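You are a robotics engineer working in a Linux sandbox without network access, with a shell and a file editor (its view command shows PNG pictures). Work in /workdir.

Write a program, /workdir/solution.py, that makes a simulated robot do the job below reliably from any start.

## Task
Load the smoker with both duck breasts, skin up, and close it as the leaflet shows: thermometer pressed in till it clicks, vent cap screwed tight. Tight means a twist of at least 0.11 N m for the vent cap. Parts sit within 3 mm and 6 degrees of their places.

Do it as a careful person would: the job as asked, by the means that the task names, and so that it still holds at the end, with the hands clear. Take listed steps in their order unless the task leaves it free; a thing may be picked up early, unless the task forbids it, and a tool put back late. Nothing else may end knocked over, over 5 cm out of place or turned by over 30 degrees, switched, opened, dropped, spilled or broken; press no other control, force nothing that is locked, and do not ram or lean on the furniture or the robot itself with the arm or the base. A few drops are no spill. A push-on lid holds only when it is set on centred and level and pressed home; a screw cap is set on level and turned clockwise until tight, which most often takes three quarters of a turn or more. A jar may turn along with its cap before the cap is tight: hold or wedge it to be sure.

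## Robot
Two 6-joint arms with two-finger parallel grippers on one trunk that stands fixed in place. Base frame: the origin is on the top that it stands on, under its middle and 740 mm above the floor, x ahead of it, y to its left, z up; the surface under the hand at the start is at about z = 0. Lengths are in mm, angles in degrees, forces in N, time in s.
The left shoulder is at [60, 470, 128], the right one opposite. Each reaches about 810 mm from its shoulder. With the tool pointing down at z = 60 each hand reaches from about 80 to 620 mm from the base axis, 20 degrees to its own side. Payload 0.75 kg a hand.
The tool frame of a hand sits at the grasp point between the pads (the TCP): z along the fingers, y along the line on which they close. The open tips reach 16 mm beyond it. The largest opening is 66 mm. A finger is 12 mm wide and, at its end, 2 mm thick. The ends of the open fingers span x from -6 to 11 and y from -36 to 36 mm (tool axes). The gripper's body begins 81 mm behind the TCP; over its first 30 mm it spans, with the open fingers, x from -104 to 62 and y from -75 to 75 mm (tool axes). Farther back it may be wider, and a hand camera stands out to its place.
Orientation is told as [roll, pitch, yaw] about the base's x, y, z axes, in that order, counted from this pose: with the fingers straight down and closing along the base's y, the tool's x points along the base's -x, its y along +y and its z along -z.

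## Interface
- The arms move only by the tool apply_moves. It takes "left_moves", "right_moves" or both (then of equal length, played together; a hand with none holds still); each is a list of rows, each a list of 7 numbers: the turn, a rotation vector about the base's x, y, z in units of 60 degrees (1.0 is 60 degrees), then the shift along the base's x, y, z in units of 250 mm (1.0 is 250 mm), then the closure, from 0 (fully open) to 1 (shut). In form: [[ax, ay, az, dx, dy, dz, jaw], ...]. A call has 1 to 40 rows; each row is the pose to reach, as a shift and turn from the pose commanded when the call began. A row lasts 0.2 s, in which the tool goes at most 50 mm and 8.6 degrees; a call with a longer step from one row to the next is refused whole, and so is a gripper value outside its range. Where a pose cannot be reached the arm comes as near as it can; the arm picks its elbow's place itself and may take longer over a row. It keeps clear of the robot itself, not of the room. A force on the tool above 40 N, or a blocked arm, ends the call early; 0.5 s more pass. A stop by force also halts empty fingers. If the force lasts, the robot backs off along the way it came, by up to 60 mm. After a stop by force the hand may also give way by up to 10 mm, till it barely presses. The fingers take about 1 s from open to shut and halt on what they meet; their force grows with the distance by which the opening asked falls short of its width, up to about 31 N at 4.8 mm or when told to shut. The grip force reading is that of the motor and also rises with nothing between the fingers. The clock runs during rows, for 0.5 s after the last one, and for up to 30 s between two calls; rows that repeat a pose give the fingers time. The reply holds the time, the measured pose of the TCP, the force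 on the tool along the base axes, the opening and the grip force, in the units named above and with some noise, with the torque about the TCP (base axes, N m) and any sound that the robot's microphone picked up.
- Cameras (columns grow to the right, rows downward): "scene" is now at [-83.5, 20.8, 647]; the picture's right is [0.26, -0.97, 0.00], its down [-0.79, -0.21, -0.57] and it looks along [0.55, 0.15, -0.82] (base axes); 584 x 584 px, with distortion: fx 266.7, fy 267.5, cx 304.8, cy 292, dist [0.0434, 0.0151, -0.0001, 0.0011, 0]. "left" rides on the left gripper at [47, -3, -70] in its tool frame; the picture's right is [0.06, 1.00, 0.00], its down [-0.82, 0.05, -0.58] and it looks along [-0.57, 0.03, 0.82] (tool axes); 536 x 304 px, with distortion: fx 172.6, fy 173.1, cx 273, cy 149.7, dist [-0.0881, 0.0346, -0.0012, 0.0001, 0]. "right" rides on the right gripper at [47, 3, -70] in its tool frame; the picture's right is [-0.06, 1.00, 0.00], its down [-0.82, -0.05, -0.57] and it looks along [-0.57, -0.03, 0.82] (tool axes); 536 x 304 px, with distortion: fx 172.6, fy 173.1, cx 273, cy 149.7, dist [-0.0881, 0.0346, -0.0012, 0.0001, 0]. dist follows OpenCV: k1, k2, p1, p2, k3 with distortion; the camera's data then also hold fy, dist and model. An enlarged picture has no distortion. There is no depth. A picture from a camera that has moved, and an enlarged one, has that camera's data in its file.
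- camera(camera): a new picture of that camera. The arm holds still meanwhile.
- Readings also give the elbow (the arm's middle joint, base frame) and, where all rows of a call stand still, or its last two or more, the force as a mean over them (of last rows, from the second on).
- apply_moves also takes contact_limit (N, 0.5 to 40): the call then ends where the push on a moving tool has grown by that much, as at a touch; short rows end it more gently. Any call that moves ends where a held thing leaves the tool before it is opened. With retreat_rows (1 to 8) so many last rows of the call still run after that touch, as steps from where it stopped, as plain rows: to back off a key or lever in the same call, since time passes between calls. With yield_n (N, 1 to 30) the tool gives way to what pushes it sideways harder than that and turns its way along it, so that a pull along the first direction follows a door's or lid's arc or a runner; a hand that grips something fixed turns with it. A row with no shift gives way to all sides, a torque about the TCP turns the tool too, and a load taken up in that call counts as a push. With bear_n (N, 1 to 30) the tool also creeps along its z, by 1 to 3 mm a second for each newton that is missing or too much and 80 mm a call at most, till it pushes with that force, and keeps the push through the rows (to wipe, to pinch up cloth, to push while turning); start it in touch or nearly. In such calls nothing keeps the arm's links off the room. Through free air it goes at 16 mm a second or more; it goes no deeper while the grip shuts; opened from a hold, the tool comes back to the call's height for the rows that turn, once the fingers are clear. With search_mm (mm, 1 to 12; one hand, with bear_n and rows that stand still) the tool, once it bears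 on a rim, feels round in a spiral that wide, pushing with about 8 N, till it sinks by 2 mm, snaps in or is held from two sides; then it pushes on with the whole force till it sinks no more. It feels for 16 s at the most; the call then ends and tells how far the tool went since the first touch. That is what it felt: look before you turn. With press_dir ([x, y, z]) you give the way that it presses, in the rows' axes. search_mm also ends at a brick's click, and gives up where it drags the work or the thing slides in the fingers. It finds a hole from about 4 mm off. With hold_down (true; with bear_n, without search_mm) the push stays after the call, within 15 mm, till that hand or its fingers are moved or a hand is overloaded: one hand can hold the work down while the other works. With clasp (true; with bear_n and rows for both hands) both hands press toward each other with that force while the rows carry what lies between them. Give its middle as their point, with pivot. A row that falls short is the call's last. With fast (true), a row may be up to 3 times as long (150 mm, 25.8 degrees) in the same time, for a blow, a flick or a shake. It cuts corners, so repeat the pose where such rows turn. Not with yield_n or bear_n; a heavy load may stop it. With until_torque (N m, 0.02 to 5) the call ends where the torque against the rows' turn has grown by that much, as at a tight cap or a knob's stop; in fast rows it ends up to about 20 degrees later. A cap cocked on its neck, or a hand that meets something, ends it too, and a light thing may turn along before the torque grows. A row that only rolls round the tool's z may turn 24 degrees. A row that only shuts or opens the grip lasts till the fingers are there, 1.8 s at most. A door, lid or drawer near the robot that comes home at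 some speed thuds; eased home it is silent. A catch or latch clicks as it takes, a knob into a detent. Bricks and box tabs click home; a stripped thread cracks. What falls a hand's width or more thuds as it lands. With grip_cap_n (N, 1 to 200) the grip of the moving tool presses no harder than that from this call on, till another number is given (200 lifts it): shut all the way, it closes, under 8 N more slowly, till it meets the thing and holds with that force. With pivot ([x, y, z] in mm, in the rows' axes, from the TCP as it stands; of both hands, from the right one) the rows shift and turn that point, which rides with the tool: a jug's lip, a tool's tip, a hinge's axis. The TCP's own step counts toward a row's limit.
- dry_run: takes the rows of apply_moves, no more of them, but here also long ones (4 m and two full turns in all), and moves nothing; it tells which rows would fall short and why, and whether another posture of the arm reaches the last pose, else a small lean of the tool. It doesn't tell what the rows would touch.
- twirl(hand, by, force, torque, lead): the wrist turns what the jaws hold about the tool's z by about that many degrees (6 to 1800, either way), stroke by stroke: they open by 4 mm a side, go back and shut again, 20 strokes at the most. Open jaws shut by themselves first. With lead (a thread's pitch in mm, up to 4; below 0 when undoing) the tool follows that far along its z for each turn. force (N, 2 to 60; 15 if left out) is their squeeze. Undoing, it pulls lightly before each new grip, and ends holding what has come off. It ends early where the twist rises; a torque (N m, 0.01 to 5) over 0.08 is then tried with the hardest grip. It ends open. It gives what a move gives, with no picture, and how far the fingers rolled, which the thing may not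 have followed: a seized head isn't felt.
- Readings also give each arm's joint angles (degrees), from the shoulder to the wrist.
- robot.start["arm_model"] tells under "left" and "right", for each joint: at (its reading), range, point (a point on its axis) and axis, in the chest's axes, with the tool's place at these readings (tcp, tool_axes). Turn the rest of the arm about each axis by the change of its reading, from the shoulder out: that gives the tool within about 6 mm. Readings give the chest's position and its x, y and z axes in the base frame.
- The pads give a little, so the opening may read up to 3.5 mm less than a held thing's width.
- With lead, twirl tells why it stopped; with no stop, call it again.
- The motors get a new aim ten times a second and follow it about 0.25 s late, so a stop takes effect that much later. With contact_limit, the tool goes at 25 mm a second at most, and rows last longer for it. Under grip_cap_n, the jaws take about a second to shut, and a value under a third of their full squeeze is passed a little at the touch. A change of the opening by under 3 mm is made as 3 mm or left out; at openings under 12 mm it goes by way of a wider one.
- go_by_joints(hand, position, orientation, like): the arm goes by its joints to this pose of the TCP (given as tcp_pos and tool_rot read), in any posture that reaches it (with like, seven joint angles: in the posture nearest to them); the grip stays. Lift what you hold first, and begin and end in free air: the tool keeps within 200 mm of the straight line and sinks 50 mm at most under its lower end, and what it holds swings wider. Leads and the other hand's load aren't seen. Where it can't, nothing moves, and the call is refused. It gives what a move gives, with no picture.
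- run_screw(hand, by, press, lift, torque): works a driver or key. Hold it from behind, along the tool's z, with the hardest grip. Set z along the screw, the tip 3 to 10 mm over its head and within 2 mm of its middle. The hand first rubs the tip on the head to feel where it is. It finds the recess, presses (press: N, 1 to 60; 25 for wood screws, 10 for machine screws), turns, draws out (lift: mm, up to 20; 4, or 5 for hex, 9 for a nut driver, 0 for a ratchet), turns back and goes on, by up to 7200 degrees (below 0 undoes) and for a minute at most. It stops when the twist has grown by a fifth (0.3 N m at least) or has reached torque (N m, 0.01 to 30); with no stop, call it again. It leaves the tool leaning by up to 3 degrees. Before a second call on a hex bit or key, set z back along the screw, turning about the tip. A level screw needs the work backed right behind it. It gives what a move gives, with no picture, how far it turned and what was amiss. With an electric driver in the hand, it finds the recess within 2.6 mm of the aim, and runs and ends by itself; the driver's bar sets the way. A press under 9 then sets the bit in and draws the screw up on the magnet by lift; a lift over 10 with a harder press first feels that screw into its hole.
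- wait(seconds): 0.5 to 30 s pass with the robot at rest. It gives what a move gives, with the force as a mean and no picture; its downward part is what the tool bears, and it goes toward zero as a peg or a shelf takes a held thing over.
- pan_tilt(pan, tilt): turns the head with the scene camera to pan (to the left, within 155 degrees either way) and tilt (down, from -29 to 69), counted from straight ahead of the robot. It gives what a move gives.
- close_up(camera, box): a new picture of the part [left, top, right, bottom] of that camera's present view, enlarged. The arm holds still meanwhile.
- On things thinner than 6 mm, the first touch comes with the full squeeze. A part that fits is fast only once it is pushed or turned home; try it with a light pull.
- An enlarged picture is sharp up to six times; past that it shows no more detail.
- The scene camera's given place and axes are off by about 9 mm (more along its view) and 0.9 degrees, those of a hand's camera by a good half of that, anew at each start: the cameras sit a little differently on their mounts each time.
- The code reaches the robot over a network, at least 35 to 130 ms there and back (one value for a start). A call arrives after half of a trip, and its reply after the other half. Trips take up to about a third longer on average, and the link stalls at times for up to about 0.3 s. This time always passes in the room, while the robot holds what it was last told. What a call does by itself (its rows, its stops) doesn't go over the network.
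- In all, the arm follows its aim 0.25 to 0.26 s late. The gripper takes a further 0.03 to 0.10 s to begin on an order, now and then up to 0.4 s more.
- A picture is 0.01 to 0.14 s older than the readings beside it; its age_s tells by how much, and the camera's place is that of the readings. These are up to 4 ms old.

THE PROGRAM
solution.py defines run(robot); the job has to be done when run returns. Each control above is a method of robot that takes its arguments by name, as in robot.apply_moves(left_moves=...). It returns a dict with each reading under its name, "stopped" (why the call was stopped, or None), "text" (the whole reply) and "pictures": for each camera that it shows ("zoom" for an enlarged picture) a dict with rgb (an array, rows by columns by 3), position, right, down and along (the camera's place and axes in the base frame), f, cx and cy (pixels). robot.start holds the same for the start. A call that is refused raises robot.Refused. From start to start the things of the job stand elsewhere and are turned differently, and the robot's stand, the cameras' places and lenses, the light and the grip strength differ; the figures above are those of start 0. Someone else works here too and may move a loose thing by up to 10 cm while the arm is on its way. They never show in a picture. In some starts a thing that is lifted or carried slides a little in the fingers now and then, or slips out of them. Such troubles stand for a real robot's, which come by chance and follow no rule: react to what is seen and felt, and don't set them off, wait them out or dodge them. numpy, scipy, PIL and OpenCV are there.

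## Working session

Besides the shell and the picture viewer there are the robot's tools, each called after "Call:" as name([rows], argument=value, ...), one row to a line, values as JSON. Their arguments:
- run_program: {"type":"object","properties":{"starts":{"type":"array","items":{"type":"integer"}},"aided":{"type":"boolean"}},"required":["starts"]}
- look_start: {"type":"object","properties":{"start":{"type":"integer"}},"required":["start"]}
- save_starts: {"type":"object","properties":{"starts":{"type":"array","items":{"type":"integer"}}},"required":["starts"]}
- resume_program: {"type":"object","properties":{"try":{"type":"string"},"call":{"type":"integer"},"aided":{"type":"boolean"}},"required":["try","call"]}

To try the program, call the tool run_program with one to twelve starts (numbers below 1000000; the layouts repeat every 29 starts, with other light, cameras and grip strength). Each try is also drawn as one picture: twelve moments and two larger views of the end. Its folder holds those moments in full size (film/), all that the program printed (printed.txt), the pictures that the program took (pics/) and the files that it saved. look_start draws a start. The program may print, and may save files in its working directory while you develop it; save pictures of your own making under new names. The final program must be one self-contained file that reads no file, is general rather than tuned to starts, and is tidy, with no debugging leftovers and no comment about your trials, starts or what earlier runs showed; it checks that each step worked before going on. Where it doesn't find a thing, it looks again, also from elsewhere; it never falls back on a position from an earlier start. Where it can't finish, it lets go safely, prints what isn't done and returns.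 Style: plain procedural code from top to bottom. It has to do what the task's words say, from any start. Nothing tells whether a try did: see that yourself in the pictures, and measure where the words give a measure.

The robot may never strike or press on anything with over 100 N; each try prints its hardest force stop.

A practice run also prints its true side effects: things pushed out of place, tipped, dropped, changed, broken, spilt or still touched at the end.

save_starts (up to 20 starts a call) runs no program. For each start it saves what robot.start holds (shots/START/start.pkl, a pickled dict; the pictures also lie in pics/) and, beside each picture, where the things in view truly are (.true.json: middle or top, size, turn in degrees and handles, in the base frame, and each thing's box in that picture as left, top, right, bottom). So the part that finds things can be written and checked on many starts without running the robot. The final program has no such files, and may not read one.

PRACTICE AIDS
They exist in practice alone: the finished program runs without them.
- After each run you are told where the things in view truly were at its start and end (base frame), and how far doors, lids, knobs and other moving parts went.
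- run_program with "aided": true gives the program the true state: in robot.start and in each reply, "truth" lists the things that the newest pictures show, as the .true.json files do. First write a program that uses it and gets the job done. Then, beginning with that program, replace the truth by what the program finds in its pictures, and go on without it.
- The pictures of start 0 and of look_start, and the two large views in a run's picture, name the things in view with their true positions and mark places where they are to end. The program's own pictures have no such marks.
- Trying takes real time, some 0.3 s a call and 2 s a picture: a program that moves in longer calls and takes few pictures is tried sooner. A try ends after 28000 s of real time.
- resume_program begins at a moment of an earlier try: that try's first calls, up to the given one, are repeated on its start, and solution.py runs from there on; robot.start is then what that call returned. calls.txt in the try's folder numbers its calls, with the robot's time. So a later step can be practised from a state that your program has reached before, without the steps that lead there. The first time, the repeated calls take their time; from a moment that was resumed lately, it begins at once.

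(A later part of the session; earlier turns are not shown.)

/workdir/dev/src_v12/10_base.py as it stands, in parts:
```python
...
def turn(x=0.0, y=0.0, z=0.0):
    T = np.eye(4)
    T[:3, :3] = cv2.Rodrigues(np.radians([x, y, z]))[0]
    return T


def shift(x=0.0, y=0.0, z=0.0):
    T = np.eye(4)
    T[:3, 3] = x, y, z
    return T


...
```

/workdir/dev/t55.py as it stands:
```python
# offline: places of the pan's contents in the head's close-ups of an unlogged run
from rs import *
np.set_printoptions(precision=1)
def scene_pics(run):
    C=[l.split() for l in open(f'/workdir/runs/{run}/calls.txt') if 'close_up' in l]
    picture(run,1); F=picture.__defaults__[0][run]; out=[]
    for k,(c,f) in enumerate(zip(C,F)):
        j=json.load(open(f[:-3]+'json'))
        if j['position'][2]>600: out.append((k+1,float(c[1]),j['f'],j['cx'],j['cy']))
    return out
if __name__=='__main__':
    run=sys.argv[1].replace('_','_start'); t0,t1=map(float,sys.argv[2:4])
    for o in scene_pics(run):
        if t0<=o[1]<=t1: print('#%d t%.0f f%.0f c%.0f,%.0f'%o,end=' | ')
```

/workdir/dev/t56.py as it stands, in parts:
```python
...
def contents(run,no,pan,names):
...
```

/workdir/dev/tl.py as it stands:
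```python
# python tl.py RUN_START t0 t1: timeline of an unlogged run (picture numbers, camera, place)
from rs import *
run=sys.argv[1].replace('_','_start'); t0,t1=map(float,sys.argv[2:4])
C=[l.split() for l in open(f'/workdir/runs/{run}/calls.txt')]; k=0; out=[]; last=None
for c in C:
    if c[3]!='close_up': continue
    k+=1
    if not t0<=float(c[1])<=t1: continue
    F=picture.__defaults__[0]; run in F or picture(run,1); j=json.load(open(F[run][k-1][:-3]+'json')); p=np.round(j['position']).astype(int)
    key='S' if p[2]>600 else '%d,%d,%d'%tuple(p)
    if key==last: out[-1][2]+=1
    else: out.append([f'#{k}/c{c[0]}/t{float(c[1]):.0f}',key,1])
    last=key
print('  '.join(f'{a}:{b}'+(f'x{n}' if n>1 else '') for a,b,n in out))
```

```bash
cd /workdir/dev; cat t56.py | head -40; cat raw.py; python - <<'E'
from t55 import scene_pics
for r,a,b in (('044_start478',200,240),('044_start487',160,200),('044_start475',290,314)):
    print(r,[(n,round(t),round(f)) for n,t,f,cx,cy in scene_pics(r) if a<=n<=b])
E
python tl.py 044_487 290 410 | cut -c1-3000
```

```text
# offline: fit pan and contents in given head close-ups.  t56.py RUN_START panx pany yaw no...
from rs import *
np.set_printoptions(precision=1)
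def contents(run,no,pan,names):
    p=picture(run,no); state['random']=np.random.default_rng(0); T=inv(camera_pose(p))@pan
    S={'tray':(0,30.4),'rack':(0,34.4),'duckA':(50,62),'duckB':(-50,62)}
    def scr(T,skip): return [(SOLIDS[n[:4]],T@shift(S[n][0],0,S[n][1])) for n in names if n!=skip]+([(SOLIDS['pan'],T)] if skip!='pan' else [])
    for sp in ([10,10,8,1,1,4],[3,3,3,.5,.5,1],[1.5,1.5,1,.3,.3,.5]):
        c,_,s=fit([(p,EDGES['pan'])],T,np.diag(sp),SOLIDS['pan'],scr(T,'pan')); T=T@twist(sp*c)
    out=f'#{no} pan q{s.mean():.2f} {(camera_pose(p)@T)[:2,3]} {yaw_of(camera_pose(p)@T):.1f}'; im=overlay(p,'pan',T,scr(T,'pan'))
    for n in names:
        k=n[:4]; sp=np.array([2.5,2.5,.3,.2,.2,2]); A=T@shift(S[n][0],0,S[n][1])
        c,_,s=fit([(p,EDGES[k])],A,np.diag(sp),SOLIDS[k],scr(T,n)); B=A@twist(sp*c); d=inv(A)@B
        out+=f' | {n} {d[:2,3]} {yaw_of(d):.1f} q{s.mean() if len(s) else 0:.2f}'; im=overlay(p,k,B,scr(T,n),im=im,col=(0,255,0))
    print(out); return im
if __name__=='__main__':
    run=sys.argv[1].replace('_','_start'); x,y,yaw=map(float,sys.argv[2:5]); ims=[]
    for a in sys.argv[5:]:
        no,n=a.split(':'); ims.append(contents(run,int(no),shift(x,y)@turn(z=yaw),[{'t':'tray','r':'rack','A':'duckA','B':'duckB'}[c] for c in n]))
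    while len(ims)%3: ims.append(0*ims[0])
    cv2.imwrite('/workdir/view/a.png',np.vstack([np.hstack(ims[i:i+3]) for i in range(0,len(ims),3)][-2:]))
# python raw.py scale cols RUN_START:no ... raw pictures
from rs import *
sc=float(sys.argv[1]); cols=int(sys.argv[2]); ims=[]
for a in sys.argv[3:]:
    r,n=a.split(':'); r=r.replace('_','_start'); p=picture(r,int(n)); im=(255*(p['rgb'][:,:,::-1]/255.)**.8).astype(np.uint8); k=sc*536/im.shape[1]*(.567 if im.shape[0]>400 else 1)
    im=cv2.resize(im,None,fx=k,fy=k,interpolation=cv2.INTER_AREA); cv2.putText(im,a,(3,12),0,.4,(0,255,255),1); ims.append(im)
rows=[]; 
for i in range(0,len(ims),cols):
    H=max(x.shape[0] for x in ims[i:i+cols]); rows.append(np.hstack([np.pad(x,((0,H-x.shape[0]),(0,0),(0,0))) for x in ims[i:i+cols]]))
W=max(r.shape[1] for r in rows); cv2.imwrite('/workdir/view/a.png',np.vstack([np.pad(r,((0,0),(0,W-r.shape[1]),(0,0))) for r in rows]))
044_start478 [(201, 328, 1374), (203, 336, 1374), (205, 340, 1374), (207, 343, 1374), (209, 348, 1374), (211, 355, 1365), (213, 357, 1374), (215, 361, 1374), (218, 376, 1374), (219, 377, 1374), (220, 377, 1374), (221, 377, 798), (222, 378, 787), (223, 378, 787), (224, 378, 795), (225, 378, 801), (226, 378, 789), (227, 378, 790), (228, 378, 798), (229, 379, 798), (230, 380, 787), (231, 380, 787), (232, 380, 795), (233, 380, 801), (234, 380, 789), (235, 380, 790), (236, 380, 798), (237, 380, 1382)]
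044_start487 [(165, 307, 1535), (167, 310, 1535), (169, 316, 1535), (171, 320, 1535), (174, 330, 1535), (175, 331, 1535), (176, 331, 1535), (177, 331, 792), (178, 331, 788), (179, 332, 789), (180, 332, 791), (181, 332, 806), (182, 332, 793), (183, 332, 790), (184, 332, 805), (185, 333, 792), (186, 333, 788), (187, 333, 789), (188, 333, 791), (189, 333, 806), (190, 333, 793), (191, 333, 790), (192, 333, 805)]
044_start475 [(292, 467, 1288), (293, 468, 1288), (294, 468, 1288), (295, 468, 797), (296, 469, 790), (297, 469, 790), (298, 469, 797), (299, 469, 794), (300, 469, 787), (301, 469, 787), (302, 469, 794), (303, 470, 797), (304, 470, 790), (305, 471, 790), (306, 471, 797), (307, 471, 794), (308, 471, 787), (309, 471, 787), (310, 471, 794), (311, 471, 1372)]
#153/c282/t290:Sx7  #160/c291/t294:216,-297,161  #161/c293/t296:218,-297,129  #162/c295/t298:224,-301,97  #163/c298/t301:225,-301,126  #164/c300/t307:308,-27,192  #165/c301/t307:S  #166/c304/t309:308,-30,189  #167/c305/t310:S  #168/c313/t316:308,-31,155  #169/c314/t316:S  #170/c319/t320:309,-30,150  #171/c320/t320:S  #172/c324/t324:310,-29,193x2  #174/c328/t330:Sx19  #193/c349/t337:330,325,258x2  #195/c355/t346:305,-205,259x2  #197/c361/t356:274,172,317x3  #200/c366/t361:402,132,216  #201/c371/t370:Sx13  #214/c386/t402:300,136,296  #215/c389/t410:424,29,226
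```

View /workdir/runs/044_start487/film.png

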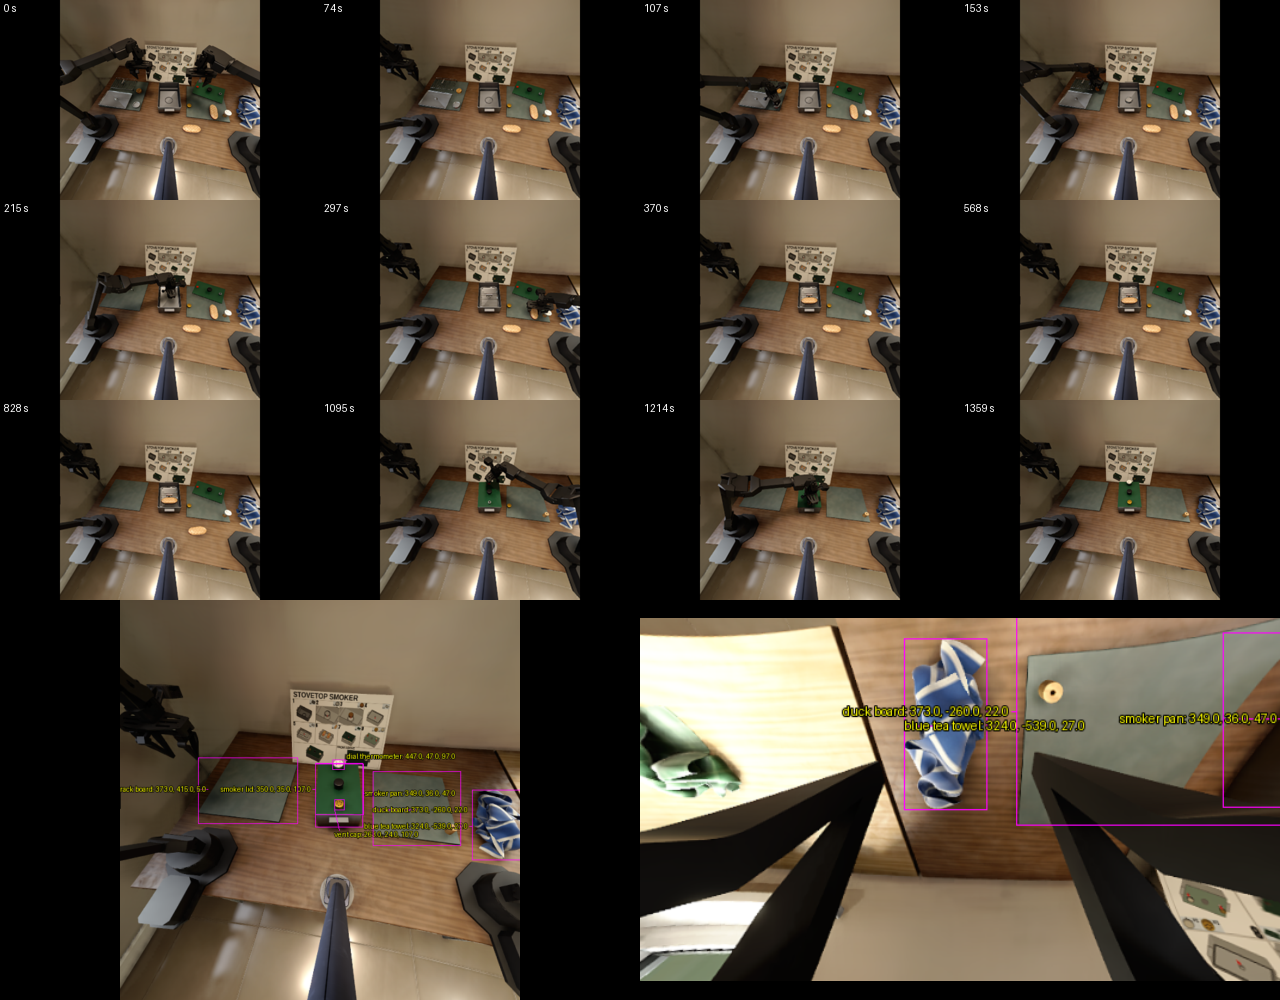

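```bash
cd /workdir/dev; ls -ld --time-style=full-iso ../runs/044_*/film.png | awk '{print $7,$9}'; python tl.py 044_487 400 930 | cut -c1-3000; python - <<'E'
from t56 import *
contents('044_start478',220,shift(353,0)@turn(z=25),['tray','rack','duckA','duckB'])
contents('044_start478',219,shift(353,0)@turn(z=25),['tray','rack','duckA','duckB'])
contents('044_start475',293,shift(332,19)@turn(z=-46),['tray','rack','duckA','duckB'])
contents('044_start475',292,shift(332,19)@turn(z=-46),['tray','rack','duckA','duckB'])
E
python raw.py 0.72 4 044_478:220 044_487:176 044_487:197 044_487:200 044_487:214 044_487:215 044_487:217 044_487:232 044_487:235 044_487:264 044_487:267 044_487:276 044_487:279 044_487:294 044_487:309 044_487:311
```

```text
00:00:00.000000000 ../runs/044_start464/film.png
00:00:00.000000000 ../runs/044_start465/film.png
00:00:00.000000000 ../runs/044_start467/film.png
00:00:00.000000000 ../runs/044_start468/film.png
00:00:00.000000000 ../runs/044_start471/film.png
00:00:00.000000000 ../runs/044_start473/film.png
00:00:00.000000000 ../runs/044_start475/film.png
00:00:00.000000000 ../runs/044_start478/film.png
00:00:00.000000000 ../runs/044_start481/film.png
00:00:00.000000000 ../runs/044_start482/film.png
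00:00:00.000000000 ../runs/044_start484/film.png
00:00:00.000000000 ../runs/044_start487/film.png
#214/c386/t402:300,136,296  #215/c389/t410:424,29,226  #216/c392/t412:423,22,183  #217/c394/t413:426,18,187  #218/c399/t423:Sx13  #231/c414/t459:338,167,296  #232/c417/t467:396,30,237  #233/c420/t470:402,27,200  #234/c424/t473:406,24,198  #235/c426/t474:415,17,168  #236/c434/t492:Sx13  #249/c449/t523:346,183,296  #250/c452/t528:338,156,184  #251/c457/t536:Sx13  #264/c472/t575:458,207,244x2  #266/c474/t598:459,206,242  #267/c475/t619:459,206,240  #268/c478/t624:304,279,259  #269/c479/t636:304,280,259  #270/c484/t657:296,-153,259  #271/c485/t668:296,-152,260  #272/c490/t689:323,191,317  #273/c491/t713:324,190,316  #274/c494/t738:227,392,258  #275/c495/t748:226,393,257  #276/c500/t772:224,-316,253x3  #279/c504/t784:146,-72,174  #280/c511/t798:Sx13  #293/c526/t837:271,-304,184  #294/c529/t854:187,-100,144  #295/c536/t868:Sx13  #308/c552/t897:286,-226,230  #309/c556/t911:188,-256,176  #310/c558/t912:180,-240,141  #311/c560/t914:173,-226,114  #312/c563/t917:172,-225,145  #313/c565/t925:425,35,226  #314/c566/t925:S  #315/c568/t926:424,30,221  #316/c569/t927:S
#220 pan q0.74 [345.9  -6.3] 25.0 | tray [-1.5  0. ] -0.3 q0.62 | rack [-0.6 -0.1] 0.3 q0.67 | duckA [-0.4 -0.2] 1.2 q0.71 | duckB [-0.  -0.3] 1.5 q0.68
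#219 pan q0.73 [346.   -6.3] 25.0 | tray [-1.5  0. ] -0.3 q0.62 | rack [-0.6 -0.1] 0.3 q0.67 | duckA [-0.4 -0.2] 1.3 q0.72 | duckB [-0.  -0.2] 1.5 q0.68
#293 pan q0.72 [332.2  17.3] -45.7 | tray [1.8 2.8] 0.3 q0.58 | rack [-0.2  2.2] 0.8 q0.68 | duckA [-0.7  1.3] 1.8 q0.68 | duckB [-0.3 -1.1] 1.5 q0.68
#292 pan q0.72 [332.2  17.2] -45.8 | tray [1.8 2.7] 0.2 q0.56 | rack [-0.1  2.2] 0.9 q0.69 | duckA [-0.7  1.2] 1.8 q0.69 | duckB [-0.4 -1.1] 1.5 q0.66
```

```bash
cd /workdir/dev; sed -n 1440,1640p prog.py
```

```text
        anchor(hand, WAITING[hand])


def make_room(hand):
    park(HANDS[hand == 'left'])


# ---------------------------------------------------------------- searching

SEARCH_ORDER = ('lid', 'tray', 'rack', 'duck1', 'duck2', 'cup', 'cap', 'puck', 'thermometer')
PAN_SLACK = [10, 10, 0.3, 0.15, 0.15, 3]
TABLE_AREAS = np.array(list(itertools.product((80, 280, 480), range(-600, 601, 200), [20.0])))
LEAST_WORTH = {'cup': 0.42, 'puck': 0.25, 'cap': 0.3, 'thermometer': 0.22}


def level_at(name, point):
    """The height at which a part would rest at a point."""
    carrier, _, z = SEATS[kind_of(name)]
    return BOARD / 2 if off_pan(point) > 0 else z if carrier == 'pan' else 98


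def adopt(name, camera, worth, T):
    """Believe a match if it is good enough. A hand's camera has to confirm it with a closer look."""
    if worth < LEAST_WORTH.get(name, 0.4):
        return False
    if name == 'puck' and T[2, 2] < 0.5 * T[0, 2]:
        T = flipped(name, T)
    set_part(name, T, FALLEN_SLACK if name in state['fallen'] else slack(kind_of(name)) + [8, 8, 0, 0, 0, 0])
    if look(camera, name)[0] is False and camera != 'scene':
        lose(name)
    return name in state['poses']


def best_match(matches):
    return max(matches, key=lambda match: match[0])


def seat_match(name, pictures, camera):
    """The worth and the pose of the best match for a part in its seat."""
    loose = name == 'thermometer'
    starts = [(0, where(SEATS[kind_of(name)][0]) @ seat @ shift(z=10 * loose)) for seat in seats(name)[:4]]
    worth, T = best_pose(name, pictures, camera, starts, np.array([2, 2, 2 + 5 * loose, 2, 2, 2]))
    return worth + 0.03, T


def fallen_matches(name, pictures, point):
    """Matches for a part that fell: round the point where it was lost, wherever the table has changed, and in the pan."""
    areas = [(point, 150)] + [(place, 40) for place in changed_places(pictures, state['before']) if name in ROUND]
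    middle = where('pan')[:3, 3]
    matches = [hunt(name, pictures, 'scene', [place], radius, former=state['before']) for place, radius in areas]
    return matches + [detect(name, pictures, 'scene', [other for other in SMALL if other != 'cup'], level_at(name, middle), middle, 200)]


def find_pan(pictures, camera):
    """Find the pan, with all that is in it, in pictures from one place."""
    top = 'lid' if 'lid' in state['fitted'] else 'pan'
    former = where('pan') if 'pan' in state['poses'] else None
    near = () if former is None else (former[:3, 3], 280)
    worth, T = detect(top, pictures, camera, ['leaflet'], SEATS['lid'][2] * (top == 'lid'), *near)
    if worth < 0.3:
        return False
    yaw = 0 if former is None else yaw_of(former)
    set_part('pan', shift(*T[:2, 3]) @ turn(z=yaw + (yaw_of(T) - yaw + 90) % 180 - 90), PAN_SLACK)
    if look(camera, 'pan')[0]:
        return True
    if former is None:
        lose('pan')
    else:
        set_part('pan', former, PAN_SLACK)
    return False


def locate_pan(pictures):
    """Make sure where the pan stands: from the head, or else from a hand high over the table."""
    if 'pan' in state['poses'] and look('scene', 'pan')[0] or find_pan(pictures, 'scene'):
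        return True
    for y in (150, -50):
        hand = vantage('pan', np.array([340, y, 0]), 280)
        found = hand and find_pan([snap(hand)], hand)
        if hand:
            park(hand)
        if found:
            return True
    return False


def take_stock(suspect=None):
    """Look over the whole table for the pan, for the suspect part and for those that aren't where they were."""
    for hand in HANDS:
        park(hand)
    pictures = survey()
    if not locate_pan(pictures):
        return False
    if 'leaflet' not in state['fixtures']:
        map_table(pictures)
    loose = [name for name in SEARCH_ORDER if name not in state['fitted'] and not holder(name)]
    lost = [name for name in loose if name == suspect or name not in state['poses'] or look('scene', name)[0] is False]
    last = {name: (where(name), centre(name)) for name in lost if name in state['poses']}
    for name in last:
        lose(name)
    for name in lost:
        matches = [detect(name, pictures, 'scene', [*state['poses'], 'leaflet'])]
        if name == suspect and name in last:
            matches += [best_pose(name, pictures, 'scene', [(0, last[name][0])], slack(kind_of(name))),
                        seat_match(name, pictures, 'scene')]
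            if name in state['fallen'] or best_match(matches)[0] < 0.58:
                state['fallen'].add(name)
                matches += fallen_matches(name, pictures, last[name][1])
        if name in SMALL and best_match(matches)[0] < 0.42:
            former = state['before'] if name in state['fallen'] else None
            worth, T = hunt(name, pictures, 'scene', TABLE_AREAS, 110, [*state['poses'], 'leaflet'], former)
            matches.append((worth - 0.05, T))
        if not adopt(name, 'scene', *best_match(matches)) and name in last:
            set_part(name, last[name][0], slack(kind_of(name)))
    if 'holder' not in state['fixtures'] and 'thermometer' in state['poses']:
        worth, T = detect('holder', pictures, 'scene', [*state['poses'], 'leaflet'], BOARD)
        state['fixtures']['holder'] = SOLIDS['holder'], shift(*(T if worth > 0.5 else where('thermometer'))[:2, 3], BOARD)
    return True


def vantage(name, point, height):
    """Take the best placed hand to where its camera sees a point at a slant, from a new side each time. Gives that hand."""
    marks, options = point + BALL * [20, 20, 4], []
    screens = [(SOLIDS[kind_of(other)], inv(where(other))) for other in state['poses'] if other != name]
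    for hand, azimuth, lean in itertools.product(HANDS, range(0, 360, 20), (0, -15, 15, -30, 30)):
        T = shift(*point) @ turn(z=azimuth) @ turn(y=lean) @ DOWN @ shift(0.63 * height, 0, -height)
        cost = strain(hand, T) + norm(point - SHOULDER[hand]) / 150 + (lean / 15) ** 2
        if cost < np.inf and not load_of(hand):
            eye = (T @ state['mount'][hand])[:3, 3]
            unseen = sum(hidden(solids, carry(view, eye), carry(view, marks)).mean() for solids, view in screens)
            unseen += on_towel(np.linspace(point, eye, 9)[1:5]).mean()
            if name == 'cap' and name in state['fallen'] and name in state['poses']:
                unseen += max(0.7 - abs(where(name)[:3, 2] @ unit(eye - point)), 0)
            options.append((cost + 20 * unseen + blame(hand, T), hand, T))
    for _, hand, T in sorted(options, key=lambda option: option[0]):
        if clearance(hand, gripper_cloud(66), [T]) > 15:
            state['failures'].append((hand, T))
            make_room(hand)
            arrived = travel(hand, T)
            set_jaw(hand, 66)
            return hand if arrived else None
    return None


def agreement(name, T):
    """A bonus for a match that lies where the part is believed to be."""
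    return 0 if T is None else np.interp(norm(carry(T, middle_of(kind_of(name))) - centre(name)), [20, 50, 150], [0.25, 0, -0.1])


def inspect(name, point, height=90):
    """Look for a part round a point with a hand's camera, and learn how it lies."""
    kind, hand, fallen = kind_of(name), vantage(name, point, height), name in state['fallen']
    if hand is None:
        return False
    expected = [(0, where(name))] if name in state['poses'] else []
    if fallen and expected and kind not in ROUND and look(hand, name)[0]:
        return True
    ring = [point + carry(turn(z=azimuth), np.array([95, 0, 0])) for azimuth in range(0, 360, 60) if not expected]
    for margin, others in ((1.2 * height, ring), (30, [])):
        pictures, radius = [snap_around(hand, point[None], size_of(kind) + margin)], size_of(kind) + margin + 10
        matches = [detect(name, pictures, hand, ['duck1', 'duck2'] * (kind == 'duck'), level_at(name, point), point, radius),
                   best_pose(name, pictures, hand, expected, slack(kind))]
        if fallen and kind in ROUND or (fallen or expected) and best_match(matches)[0] < 0.5:
            matches.append(hunt(name, pictures, hand, [point] + others * (kind in ROUND), min(margin, 70)))
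        if fallen and name in state['poses']:
            matches = [(worth + agreement(name, T), T) for worth, T in matches]
        worth, T = best_match(matches)
        if T is None:
            return False
        point, expected = carry(T, middle_of(kind)), [(0, T)] if worth > 0.5 or expected else []
    return adopt(name, hand, worth, T)


def locate(name):
    """Make sure where a loose part lies. If it is lost, look for it where a hand last touched it and all round the pan."""
    former = where(name) if name in state['poses'] else None
    if former is not None:
        plain = kind_of(name) not in ROUND and name not in state['fallen'] and state['setbacks'] < 2
        place = centre(name)
        found = plain and look('scene', name)[0] or inspect(name, place, 90 if kind_of(name) in ROUND else 150)
        state['tried'] += [place] * (1 if found else 3)
        if found:
            return True
        lose(name)
    around = np.array([(100, 190), (100, -190), (0, 0), (-150, 200), (-150, -200), (0, 420), (0, -420)]) + where('pan')[:2, 3]
    for x, y in [*state['touched'][-1:], *around]:
        if inspect(name, np.array([x, y, 10 + level_at(name, np.array([x, y, 0]))]), 170):
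            if kind_of(name) not in ROUND or inspect(name, centre(name)):
                return True
            lose(name)
    if former is not None:
        set_part(name, former, FALLEN_SLACK)
    return False


def calibrate_arm(hand):
    """Learn an arm's errors from views of the pan."""
    middle = where('pan')[:3, 3]
    bearing = np.degrees(np.arctan2(*(middle - SHOULDER[hand])[1::-1]))
    for swing, height in ((0, 200), (60 * np.sign(bearing), 170)):
        if not (travel(hand, shift(*middle[:2], height) @ turn(z=bearing - swing) @ shift(x=-30) @ DOWN) and look(hand, 'pan')[0]):
```

View /workdir/view/a.png

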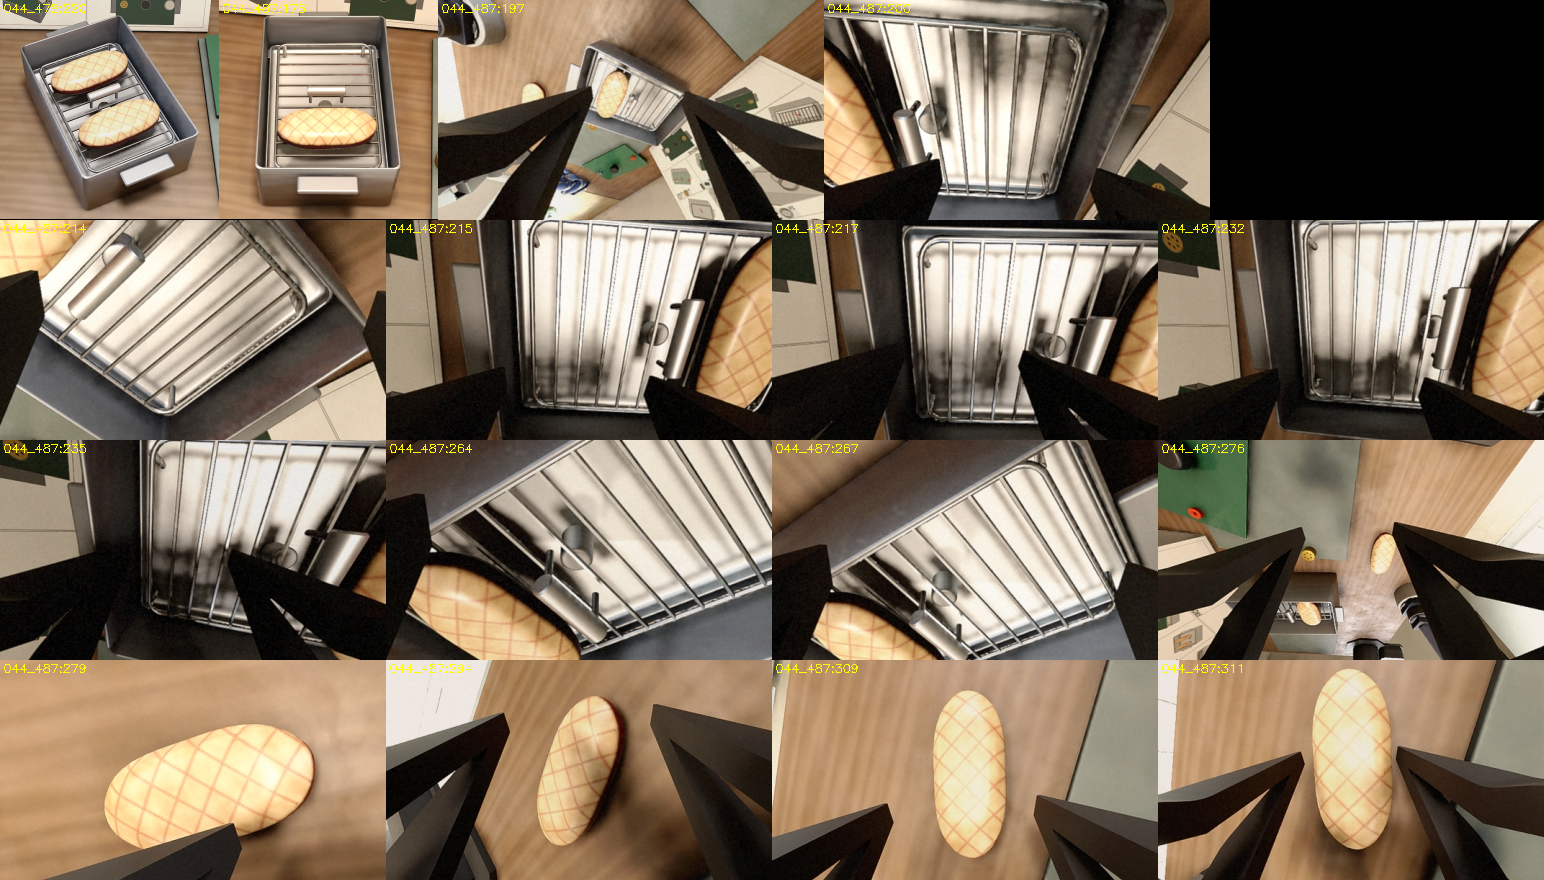

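```bash
cd /workdir/dev; grep -n "^def " prog.py | sed -n 40,100p; sed -n '/^def sweep/,/^def map_table/p' prog.py | head -260
```

```text
351:def load_of(hand):
355:def lineage(name):
361:def forget(slots):
365:def loosen(name, spread):
373:def set_part(name, T, spread, parent=None):
383:def lose(name):
389:def expect_load(hand, weight):
396:def note_joints(hand, q):
407:def relation(viewer, name):
419:def learn(slope, root, change, precision):
429:def assume_level(name, carrier, z):
445:def project(picture, points):
449:def gradients(picture):
456:def robot_mask(picture, camera, covers=()):
476:def towel_in(image, cell):
484:def add_mask(picture, camera):
490:def edge_candidates(picture, pixels, normals, reach):
507:def guesses(slopes, offsets, weights, blur, start, count=600):
528:def polish(slopes, offsets, weights, blur, start, change):
542:def samples(picture, edges, solids, screens, T):
558:def shares(pixels, spacing):
564:def fit(views, T, root, solids=(), screens=(), rounds=((True, 2.5), (True, 1.6), (False, 1.2), (False, 0.9))):
589:def snap(camera, box=None):
599:def snap_around(camera, points, margin):
611:def screens_for(name, viewer):
617:def measure(picture, camera, name):
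633:def look(camera, *names):
649:def level_places(camera, name):
665:def measure_fingers(hand, views):
698:def survey():
708:def shade(image, colour):
719:def mosaic(pictures, camera, seen, cell, covers=()):
737:def plan_view(pictures, camera, z, covers=()):
742:def edge_field(image, known, former=None):
754:def peaks(scores, grid, spacing):
764:def sweep(kind, image, known):
789:def attitudes(kind, yaw):
800:def slack(kind):
806:def off_centre(picture, point):
812:def tint(colour, marks, pictures, screens, T):
819:def flipped(kind, T):
823:def is_reversed(kind, pictures, camera, screens, T):
836:def doubt(kind, camera, T):
850:def best_pose(name, pictures, camera, starts, spread):
876:def covers_for(names, camera):
885:def along_sight(camera, point, z):
891:def detect(name, pictures, camera, covered, level=BOARD / 2, middle=(0, 0), radius=2000):
903:def facing(direction):
909:def tumbles(kind):
917:def silhouettes(kind, pictures, camera, point, radius, covers, former):
943:def hunt(name, pictures, camera, points, radius, covered=None, former=None):
959:def changed_places(pictures, former):
968:def has_stayed(name, pictures, former):
983:def map_table(pictures):
1008:def note_command(hand, q):
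1012:def anchor(hand, T):
1024:def note_reply(reply):
1031:def levers(hand, q, point=(0, 0, 0)):
1037:def give(hand, q, force, point=(0, 0, 0)):
1042:def lag(hand, q, sense):
1055:def send(hand, aims, step=40.0, **options):
def sweep(kind, image, known):
    """The likeliest places of a kind's rim in a plan view: (score, x and y, yaw)."""
    _, rim, yaw_step, colour, emphasis = RIMS[kind]
    hue = shade(image, colour)
    layers = np.dstack([edge_field(image, known), np.where(known, hue, np.median(hue[known]))]).astype(np.float32)
    stride = 2 if yaw_step < 180 else 1
    layers, grid = cv2.GaussianBlur(layers, (0, 0), 0.6 * stride)[::stride, ::stride], GRID[::stride, ::stride]
    half = int((norm(rim[:, :2], axis=1).max() + 16) / CELL / stride)
    layers = cv2.copyMakeBorder(layers, *[half] * 4, cv2.BORDER_REPLICATE)
    best, yaws = np.full(grid.shape[:2], -9.0), np.zeros(grid.shape[:2])
    for yaw in range(0, 180, yaw_step):
        cells = np.round(carry(turn(z=yaw), rim[:, :3])[:, :2] / CELL / stride).astype(np.int32) + half
        across = -(carry(turn(z=yaw), rim[:, 3:6]) @ [1, 1j, 0]) ** 2
        stencil = np.zeros((2 * half + 1, 2 * half + 1, 3), np.float32)
        np.add.at(stencil, tuple(cells.T), np.c_[across.real, across.imag, 0 * across.real] / len(rim))
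        inside = cv2.fillConvexPoly(np.zeros(stencil.shape[:2], np.uint8), cv2.convexHull(cells[:, ::-1].copy()), 1)
        around = cv2.dilate(inside, np.ones((3, 3), np.uint8), iterations=6 // stride) - inside
        depth = cv2.distanceTransform(inside, cv2.DIST_L2, 3)
        stencil[..., 2] = emphasis * (depth / depth.sum() - around / around.sum())
        score = cv2.matchTemplate(layers, stencil, cv2.TM_CCORR)
        best, yaws = np.maximum(best, score), np.where(score > best, yaw, yaws)
    best[distance(ROBOT_PARTS, np.c_[grid.reshape(-1, 2), np.ones(best.size)]).reshape(best.shape) < 5] = -9
    return [(score, place, yaws[i]) for score, place, i in peaks(best, grid, 25)]


def attitudes(kind, yaw):
    """The ways in which a part may lie on a level top, with its rim's middle on the z axis: (pose, that middle's height)."""
    middle = 44.4 if kind == 'thermometer' else RIMS[kind][0]
    ways = [(turn(z=yaw + flip), middle) for flip in (0, 180)[:1 + (kind == 'lid')]]
    if kind in LEANS:
        ways += [(turn(z=azimuth) @ turn(y=LEANS[kind]), middle) for azimuth in range(0, 360, 72)]
    if kind == 'thermometer':
        ways += [(turn(y=180), 5.3)] + [(turn(z=azimuth) @ turn(y=61), 21.8) for azimuth in range(0, 360, 30)]
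    return [(way @ shift(z=-middle), height) for way, height in ways]


def slack(kind):
    """How little is known of a part's pose where it was first seen."""
    lean = {'pan': 0.15, 'lid': 2.5, 'tray': 2, 'rack': 2, 'duck': 4, 'holder': 0.5}.get(kind, 7)
    return np.array([5, 5, 4, lean, lean, 4 * (RIMS[kind][2] < 180) + 0.1])


def off_centre(picture, point):
    """By how many pixels a point (camera frame) lies outside a picture."""
    half = np.array(picture['rgb'].shape[1::-1]) / 2
    return (abs(project(picture, point) - half) - half).max()


def tint(colour, marks, pictures, screens, T):
    """How much of a colour the pictures show at some points of a part at T (camera frame)."""
    picture = min(pictures, key=lambda picture: off_centre(picture, carry(T, marks[:, :3].mean(0))))
    columns, rows = samples(picture, marks, (), screens, T)[1].round().astype(int).T
    return shade(np.log(picture['rgb'][rows, columns] + 20.0), colour).mean() if len(rows) else 0.35


def flipped(kind, T):
    return T @ shift(*2 * middle_of(kind)) @ turn(y=180)


def is_reversed(kind, pictures, camera, screens, T):
    """Whether a match at T is the wrong way up: a breast by its red side, the cup and the cap by the inner rim of the open side."""
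    seen = inv(where(camera + ' camera')) @ T
    if kind == 'duck':
        return (tint('red', oval(8, 12, 12, b=35), pictures, screens, seen) > 0.55) == (T[2, 2] > 0)
    side = unit(inv(seen)[:3, 3] - middle_of(kind))[2]
    if camera == 'scene' or not (kind == 'cap' and abs(side) > 0.5 or kind == 'cup' and side < -0.5):
        return False
    rim, enough = (oval(24.5, 0.8), 0.28) if kind == 'cup' else (oval(11.2, 16.7 * (side > 0)), 0.4)
    support = fit([(pictures[0], rim)], seen, np.diag([0.4, 0.4, 0.4, 0.5, 0.5, 0.1]), (), screens, ((False, 1.0),))[2]
    return len(support) > 15 and (support.mean() > enough) == (kind == 'cup' or side > 0)


def doubt(kind, camera, T):
    """A cost for a match that lies beyond reach, that is flat and seen edge on, or that reaches into the robot, the pan or its contents."""
    middle, body = carry(T, middle_of(kind)), carry(T, EDGES[kind][::4, :3])
    depth = -distance(ROBOT_PARTS, body).min()
    if kind != 'pan' and 'pan' in state['poses']:
        heap = block(118, 80, 0, 58 if 'rack' in state['fitted'] else 33 if 'tray' in state['fitted'] else 4)
        wall, pan = pan_wall(shift(*middle))
        depth = max(depth, -distance(wall + [heap], carry(inv(pan), body)).min())
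        if 'lid' in state['fitted'] and off_pan(middle) < 0:
            depth = max(depth, 3 * (98 - middle[2]))
    face = 1 if kind in ROUND else abs(T[:3, 2] @ unit(where(camera + ' camera')[:3, 3] - middle))
    return 0.015 * max(depth - 8, 0) + max(0.5 - face, 0) + (not NEAR_EDGE < middle[0] < FAR_EDGE)


def best_pose(name, pictures, camera, starts, spread):
    """Fit a part from each of these starts (bonus, pose). Gives the best fit's worth and pose."""
    kind, view, results = kind_of(name), inv(where(camera + ' camera')), [(-np.inf, 0.0, None)]
    screens = screens_for(name, camera + ' camera')
    twins = [centre(other) for other in state['poses'] if other != name and kind_of(other) == kind]
    for picture in pictures:
        add_mask(picture, camera)
    for bonus, T in starts:
        nearest = sorted(pictures, key=lambda picture: off_centre(picture, carry(view @ T, middle_of(kind))))
        views = [(picture, EDGES[kind]) for picture in nearest[:4 if RIMS[kind][2] < 9 else 1]]
        change, _, support = fit(views, view @ T, np.diag(spread), SOLIDS[kind], screens, ((True, 2.2), (True, 1.5), (False, 1.0)))
        worth = (support.sum() - 0.5 * change @ change) / (len(support) + 12) - 0.08 * (T[2, 2] < 0.99)
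        T = T @ twist(spread * change)
        worth -= doubt(kind, camera, T)
        if kind in MARKS:
            colour, marks, enough, weight = MARKS[kind]
            worth -= weight * max(1 - tint(colour, marks, pictures, screens, view @ T) / enough, 0)
        if is_reversed(kind, pictures, camera, screens, T):
            T = flipped(kind, T)
        middle = carry(T, middle_of(kind))
        worth -= 0.04 * sum(norm(along_sight(camera, middle, place[2]) - place) < 30 for place in state['tried'][-12:])
        if all(norm(along_sight(camera, middle, twin[2]) - twin) > 15 for twin in twins) and distance(ROBOT_PARTS, middle[None]) > 0:
            results.append((worth + bonus, worth, T))
    return max(results, key=lambda result: result[0])[1:]


def covers_for(names, camera):
    """Clouds of points on these known things, which are not to be mistaken for others."""
    eye = where(camera + ' camera')
    clouds = [carry(where(name), outline(EDGES[kind_of(name)], (inv(where(name)) @ eye)[:3, 3])[0])
              for name in names if name in state['poses']]
    fixtures = [state['fixtures'][name] for name in names if name in state['fixtures']]
    return clouds + [carry(T, np.vstack([corners(solid) for solid in solids])) for solids, T in fixtures]


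def along_sight(camera, point, z):
    """The point at the height z that a camera sees in line with this one."""
    eye = where(camera + ' camera')[:3, 3]
    return eye + (point - eye) * (z - eye[2]) / (point[2] - eye[2])


def detect(name, pictures, camera, covered, level=BOARD / 2, middle=(0, 0), radius=2000):
    """The worth and the pose of the best match for a part that stands on a level top, in pictures from one place."""
    kind = kind_of(name)
    z = RIMS[kind][0] + level
    image, known = plan_view(pictures, camera, z, covers_for([other for other in covered if other != name], camera))
    known &= norm(GRID - middle[:2], axis=2) < radius
    places = sweep(kind, image, known) if known.sum() > 200 else []
    starts = [(0.3 * score, shift(*along_sight(camera, np.r_[place, z], level + height)) @ way)
              for score, place, yaw in places if score > 0.6 * places[0][0] for way, height in attitudes(kind, yaw)]
    return best_pose(name, pictures, camera, starts, slack(kind) + [0, 0, 0, 1, 1, 0])


def facing(direction):
    """The least turn that takes the z axis to this direction."""
    x, y, z = direction
    return turn(*unit(np.array([-y, x, 0])) * np.degrees(np.arctan2(np.hypot(x, y), z)))


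def tumbles(kind):
    """All the turns that a part may have after a fall."""
    step, steepest = (20, 90 if kind == 'puck' else 180) if kind in ROUND else (11, 45)
    leans = [turn(tilt * np.cos(azimuth), tilt * np.sin(azimuth)) for tilt in range(0, steepest + 1, step)
             for azimuth in np.linspace(0, 2 * np.pi, int(360 * np.sin(np.radians(tilt)) / step) + 1, endpoint=False)]
    return [lean @ turn(z=yaw) for lean in leans for yaw in np.arange(0, 180, 180 if kind in ROUND else 650 / size_of(kind))]


def silhouettes(kind, pictures, camera, point, radius, covers, former):
    """For each way in which a part may lie near a point, where its edges match best: (score, pose)."""
    eye = where(camera + ' camera')
    ray, cell = carry(inv(eye), point), 1 + size_of(kind) / 45
    view, half = eye @ facing(ray), int((radius + size_of(kind)) / cell)
    steps = np.arange(-2 * half, 2 * half + 1) * cell / 2
    seen = carry(facing(ray), np.dstack([*np.meshgrid(steps, steps), np.full((len(steps), len(steps)), norm(ray))]))
    field = edge_field(*mosaic(pictures, camera, seen, cell / 2, covers), former and mosaic(former, camera, seen, cell / 2)[0])
    field = cv2.GaussianBlur(field, (0, 0), 1.3)[::2, ::2]
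    lens = dict(rgb=field, f=norm(ray) / cell, cx=half, cy=half)
    for way, level in itertools.product(tumbles(kind), (0, 32, 64, 96) if off_pan(point) < radius else (0, 32)):
        way = way @ shift(*-middle_of(kind))
        height = level + BOARD / 2 - carry(way, EDGES[kind][:, :3])[:, 2].min()
        T = inv(view) @ shift(*along_sight(camera, point, height)) @ way
        _, pixels, normals = samples(lens, EDGES[kind][::1 + len(EDGES[kind]) // 200], SOLIDS[kind], (), T)
        if len(pixels) > 10 and height < 150:
            cells, across = np.round(pixels).astype(int), (normals @ [1j, 1]) ** 2 * shares(pixels, 3 / cell)
            corner = cells.min(0)
            stencil = np.zeros((*np.ptp(cells, axis=0)[::-1] + 1, 2), np.float32)
            np.add.at(stencil, tuple((cells - corner).T[::-1]), np.c_[across.real, across.imag])
            _, score, _, place = cv2.minMaxLoc(cv2.matchTemplate(field, stencil, cv2.TM_CCORR))
            T = view @ facing(np.r_[place - corner, lens['f']]) @ T
            middle = carry(T, middle_of(kind))
            yield score / (len(pixels) + 20), shift(*along_sight(camera, middle, height) - middle) @ T


def hunt(name, pictures, camera, points, radius, covered=None, former=None):
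    """The worth and the pose of the best match for a part near one of these points, however it lies."""
    kind, starts = kind_of(name), []
    covers = covers_for([other for other in covered or set(SMALL) - state['fitted'] if other != name], camera)
    matches = [(score - doubt(kind, camera, T), T) for point in points
               for score, T in silhouettes(kind, pictures, camera, point, radius, covers, former)]
    for score, T in sorted(matches, key=lambda match: -match[0]):
        alike = [other for _, other in starts if norm(along_sight(camera, T[:3, 3], other[2, 3]) - other[:3, 3]) < 30]
        if len(alike) < 8 and all(sum(apart(T, other)) > 25 for other in alike):
            starts.append((score, T))
        if len(starts) > 15 + len(points):
            break
    starts += [(score, T @ turn(z=180)) for score, T in starts if kind == 'lid']
    return best_pose(name, pictures, camera, starts, FALLEN_SLACK)


def changed_places(pictures, former):
    """The places at which the table differs most from the former pictures."""
    (image, known), (old, was_known) = (plan_view(views, 'scene', 20) for views in (pictures, former))
    known = cv2.erode((known & was_known & (GRID[..., 0] < FAR_EDGE)).astype(np.uint8), np.ones((15, 15), np.uint8))
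    change = (image - old) * known[..., None]
    change = norm(cv2.blur(change, (3, 3)) - cv2.blur(np.clip(change, -0.12, 0.12), (101, 101)), axis=2) * known
    return [np.r_[place, 20] for share, place, _ in peaks(cv2.blur(np.float32(change > 0.22), (13, 13)), GRID, 55) if share > 0.3]


def has_stayed(name, pictures, former):
    """Whether a part lies as in the head's former pictures: no shift then makes the light round its edges match much better."""
    kind, T = kind_of(name), inv(where('scene camera')) @ where(name)
    points = samples(state['lens']['scene'], EDGES[kind], SOLIDS[kind], screens_for(name, 'scene camera'), T)[0]
    cloud, steps = (points[:, None] + 1.5 * BALL).reshape(-1, 1, 3), np.array(list(itertools.product(range(-5, 6), range(-5, 6), [0])))

    def patches(views, grid):
        light = mosaic(views, 'scene', carry(T, grid), 1)[0].mean(2).reshape(len(points), len(BALL), -1)
        return light - light.mean(1, keepdims=True)

    old, new = patches(former, cloud), patches(pictures, cloud + steps)
    scores = np.exp(-4 * (((new - old) ** 2).sum(1) + 0.004) / ((old ** 2).sum(1) + 1e-6)).mean(0)
    return scores[~steps.any(1)][0] > max(0.24, 0.9 * scores.max())


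def map_table(pictures):
```

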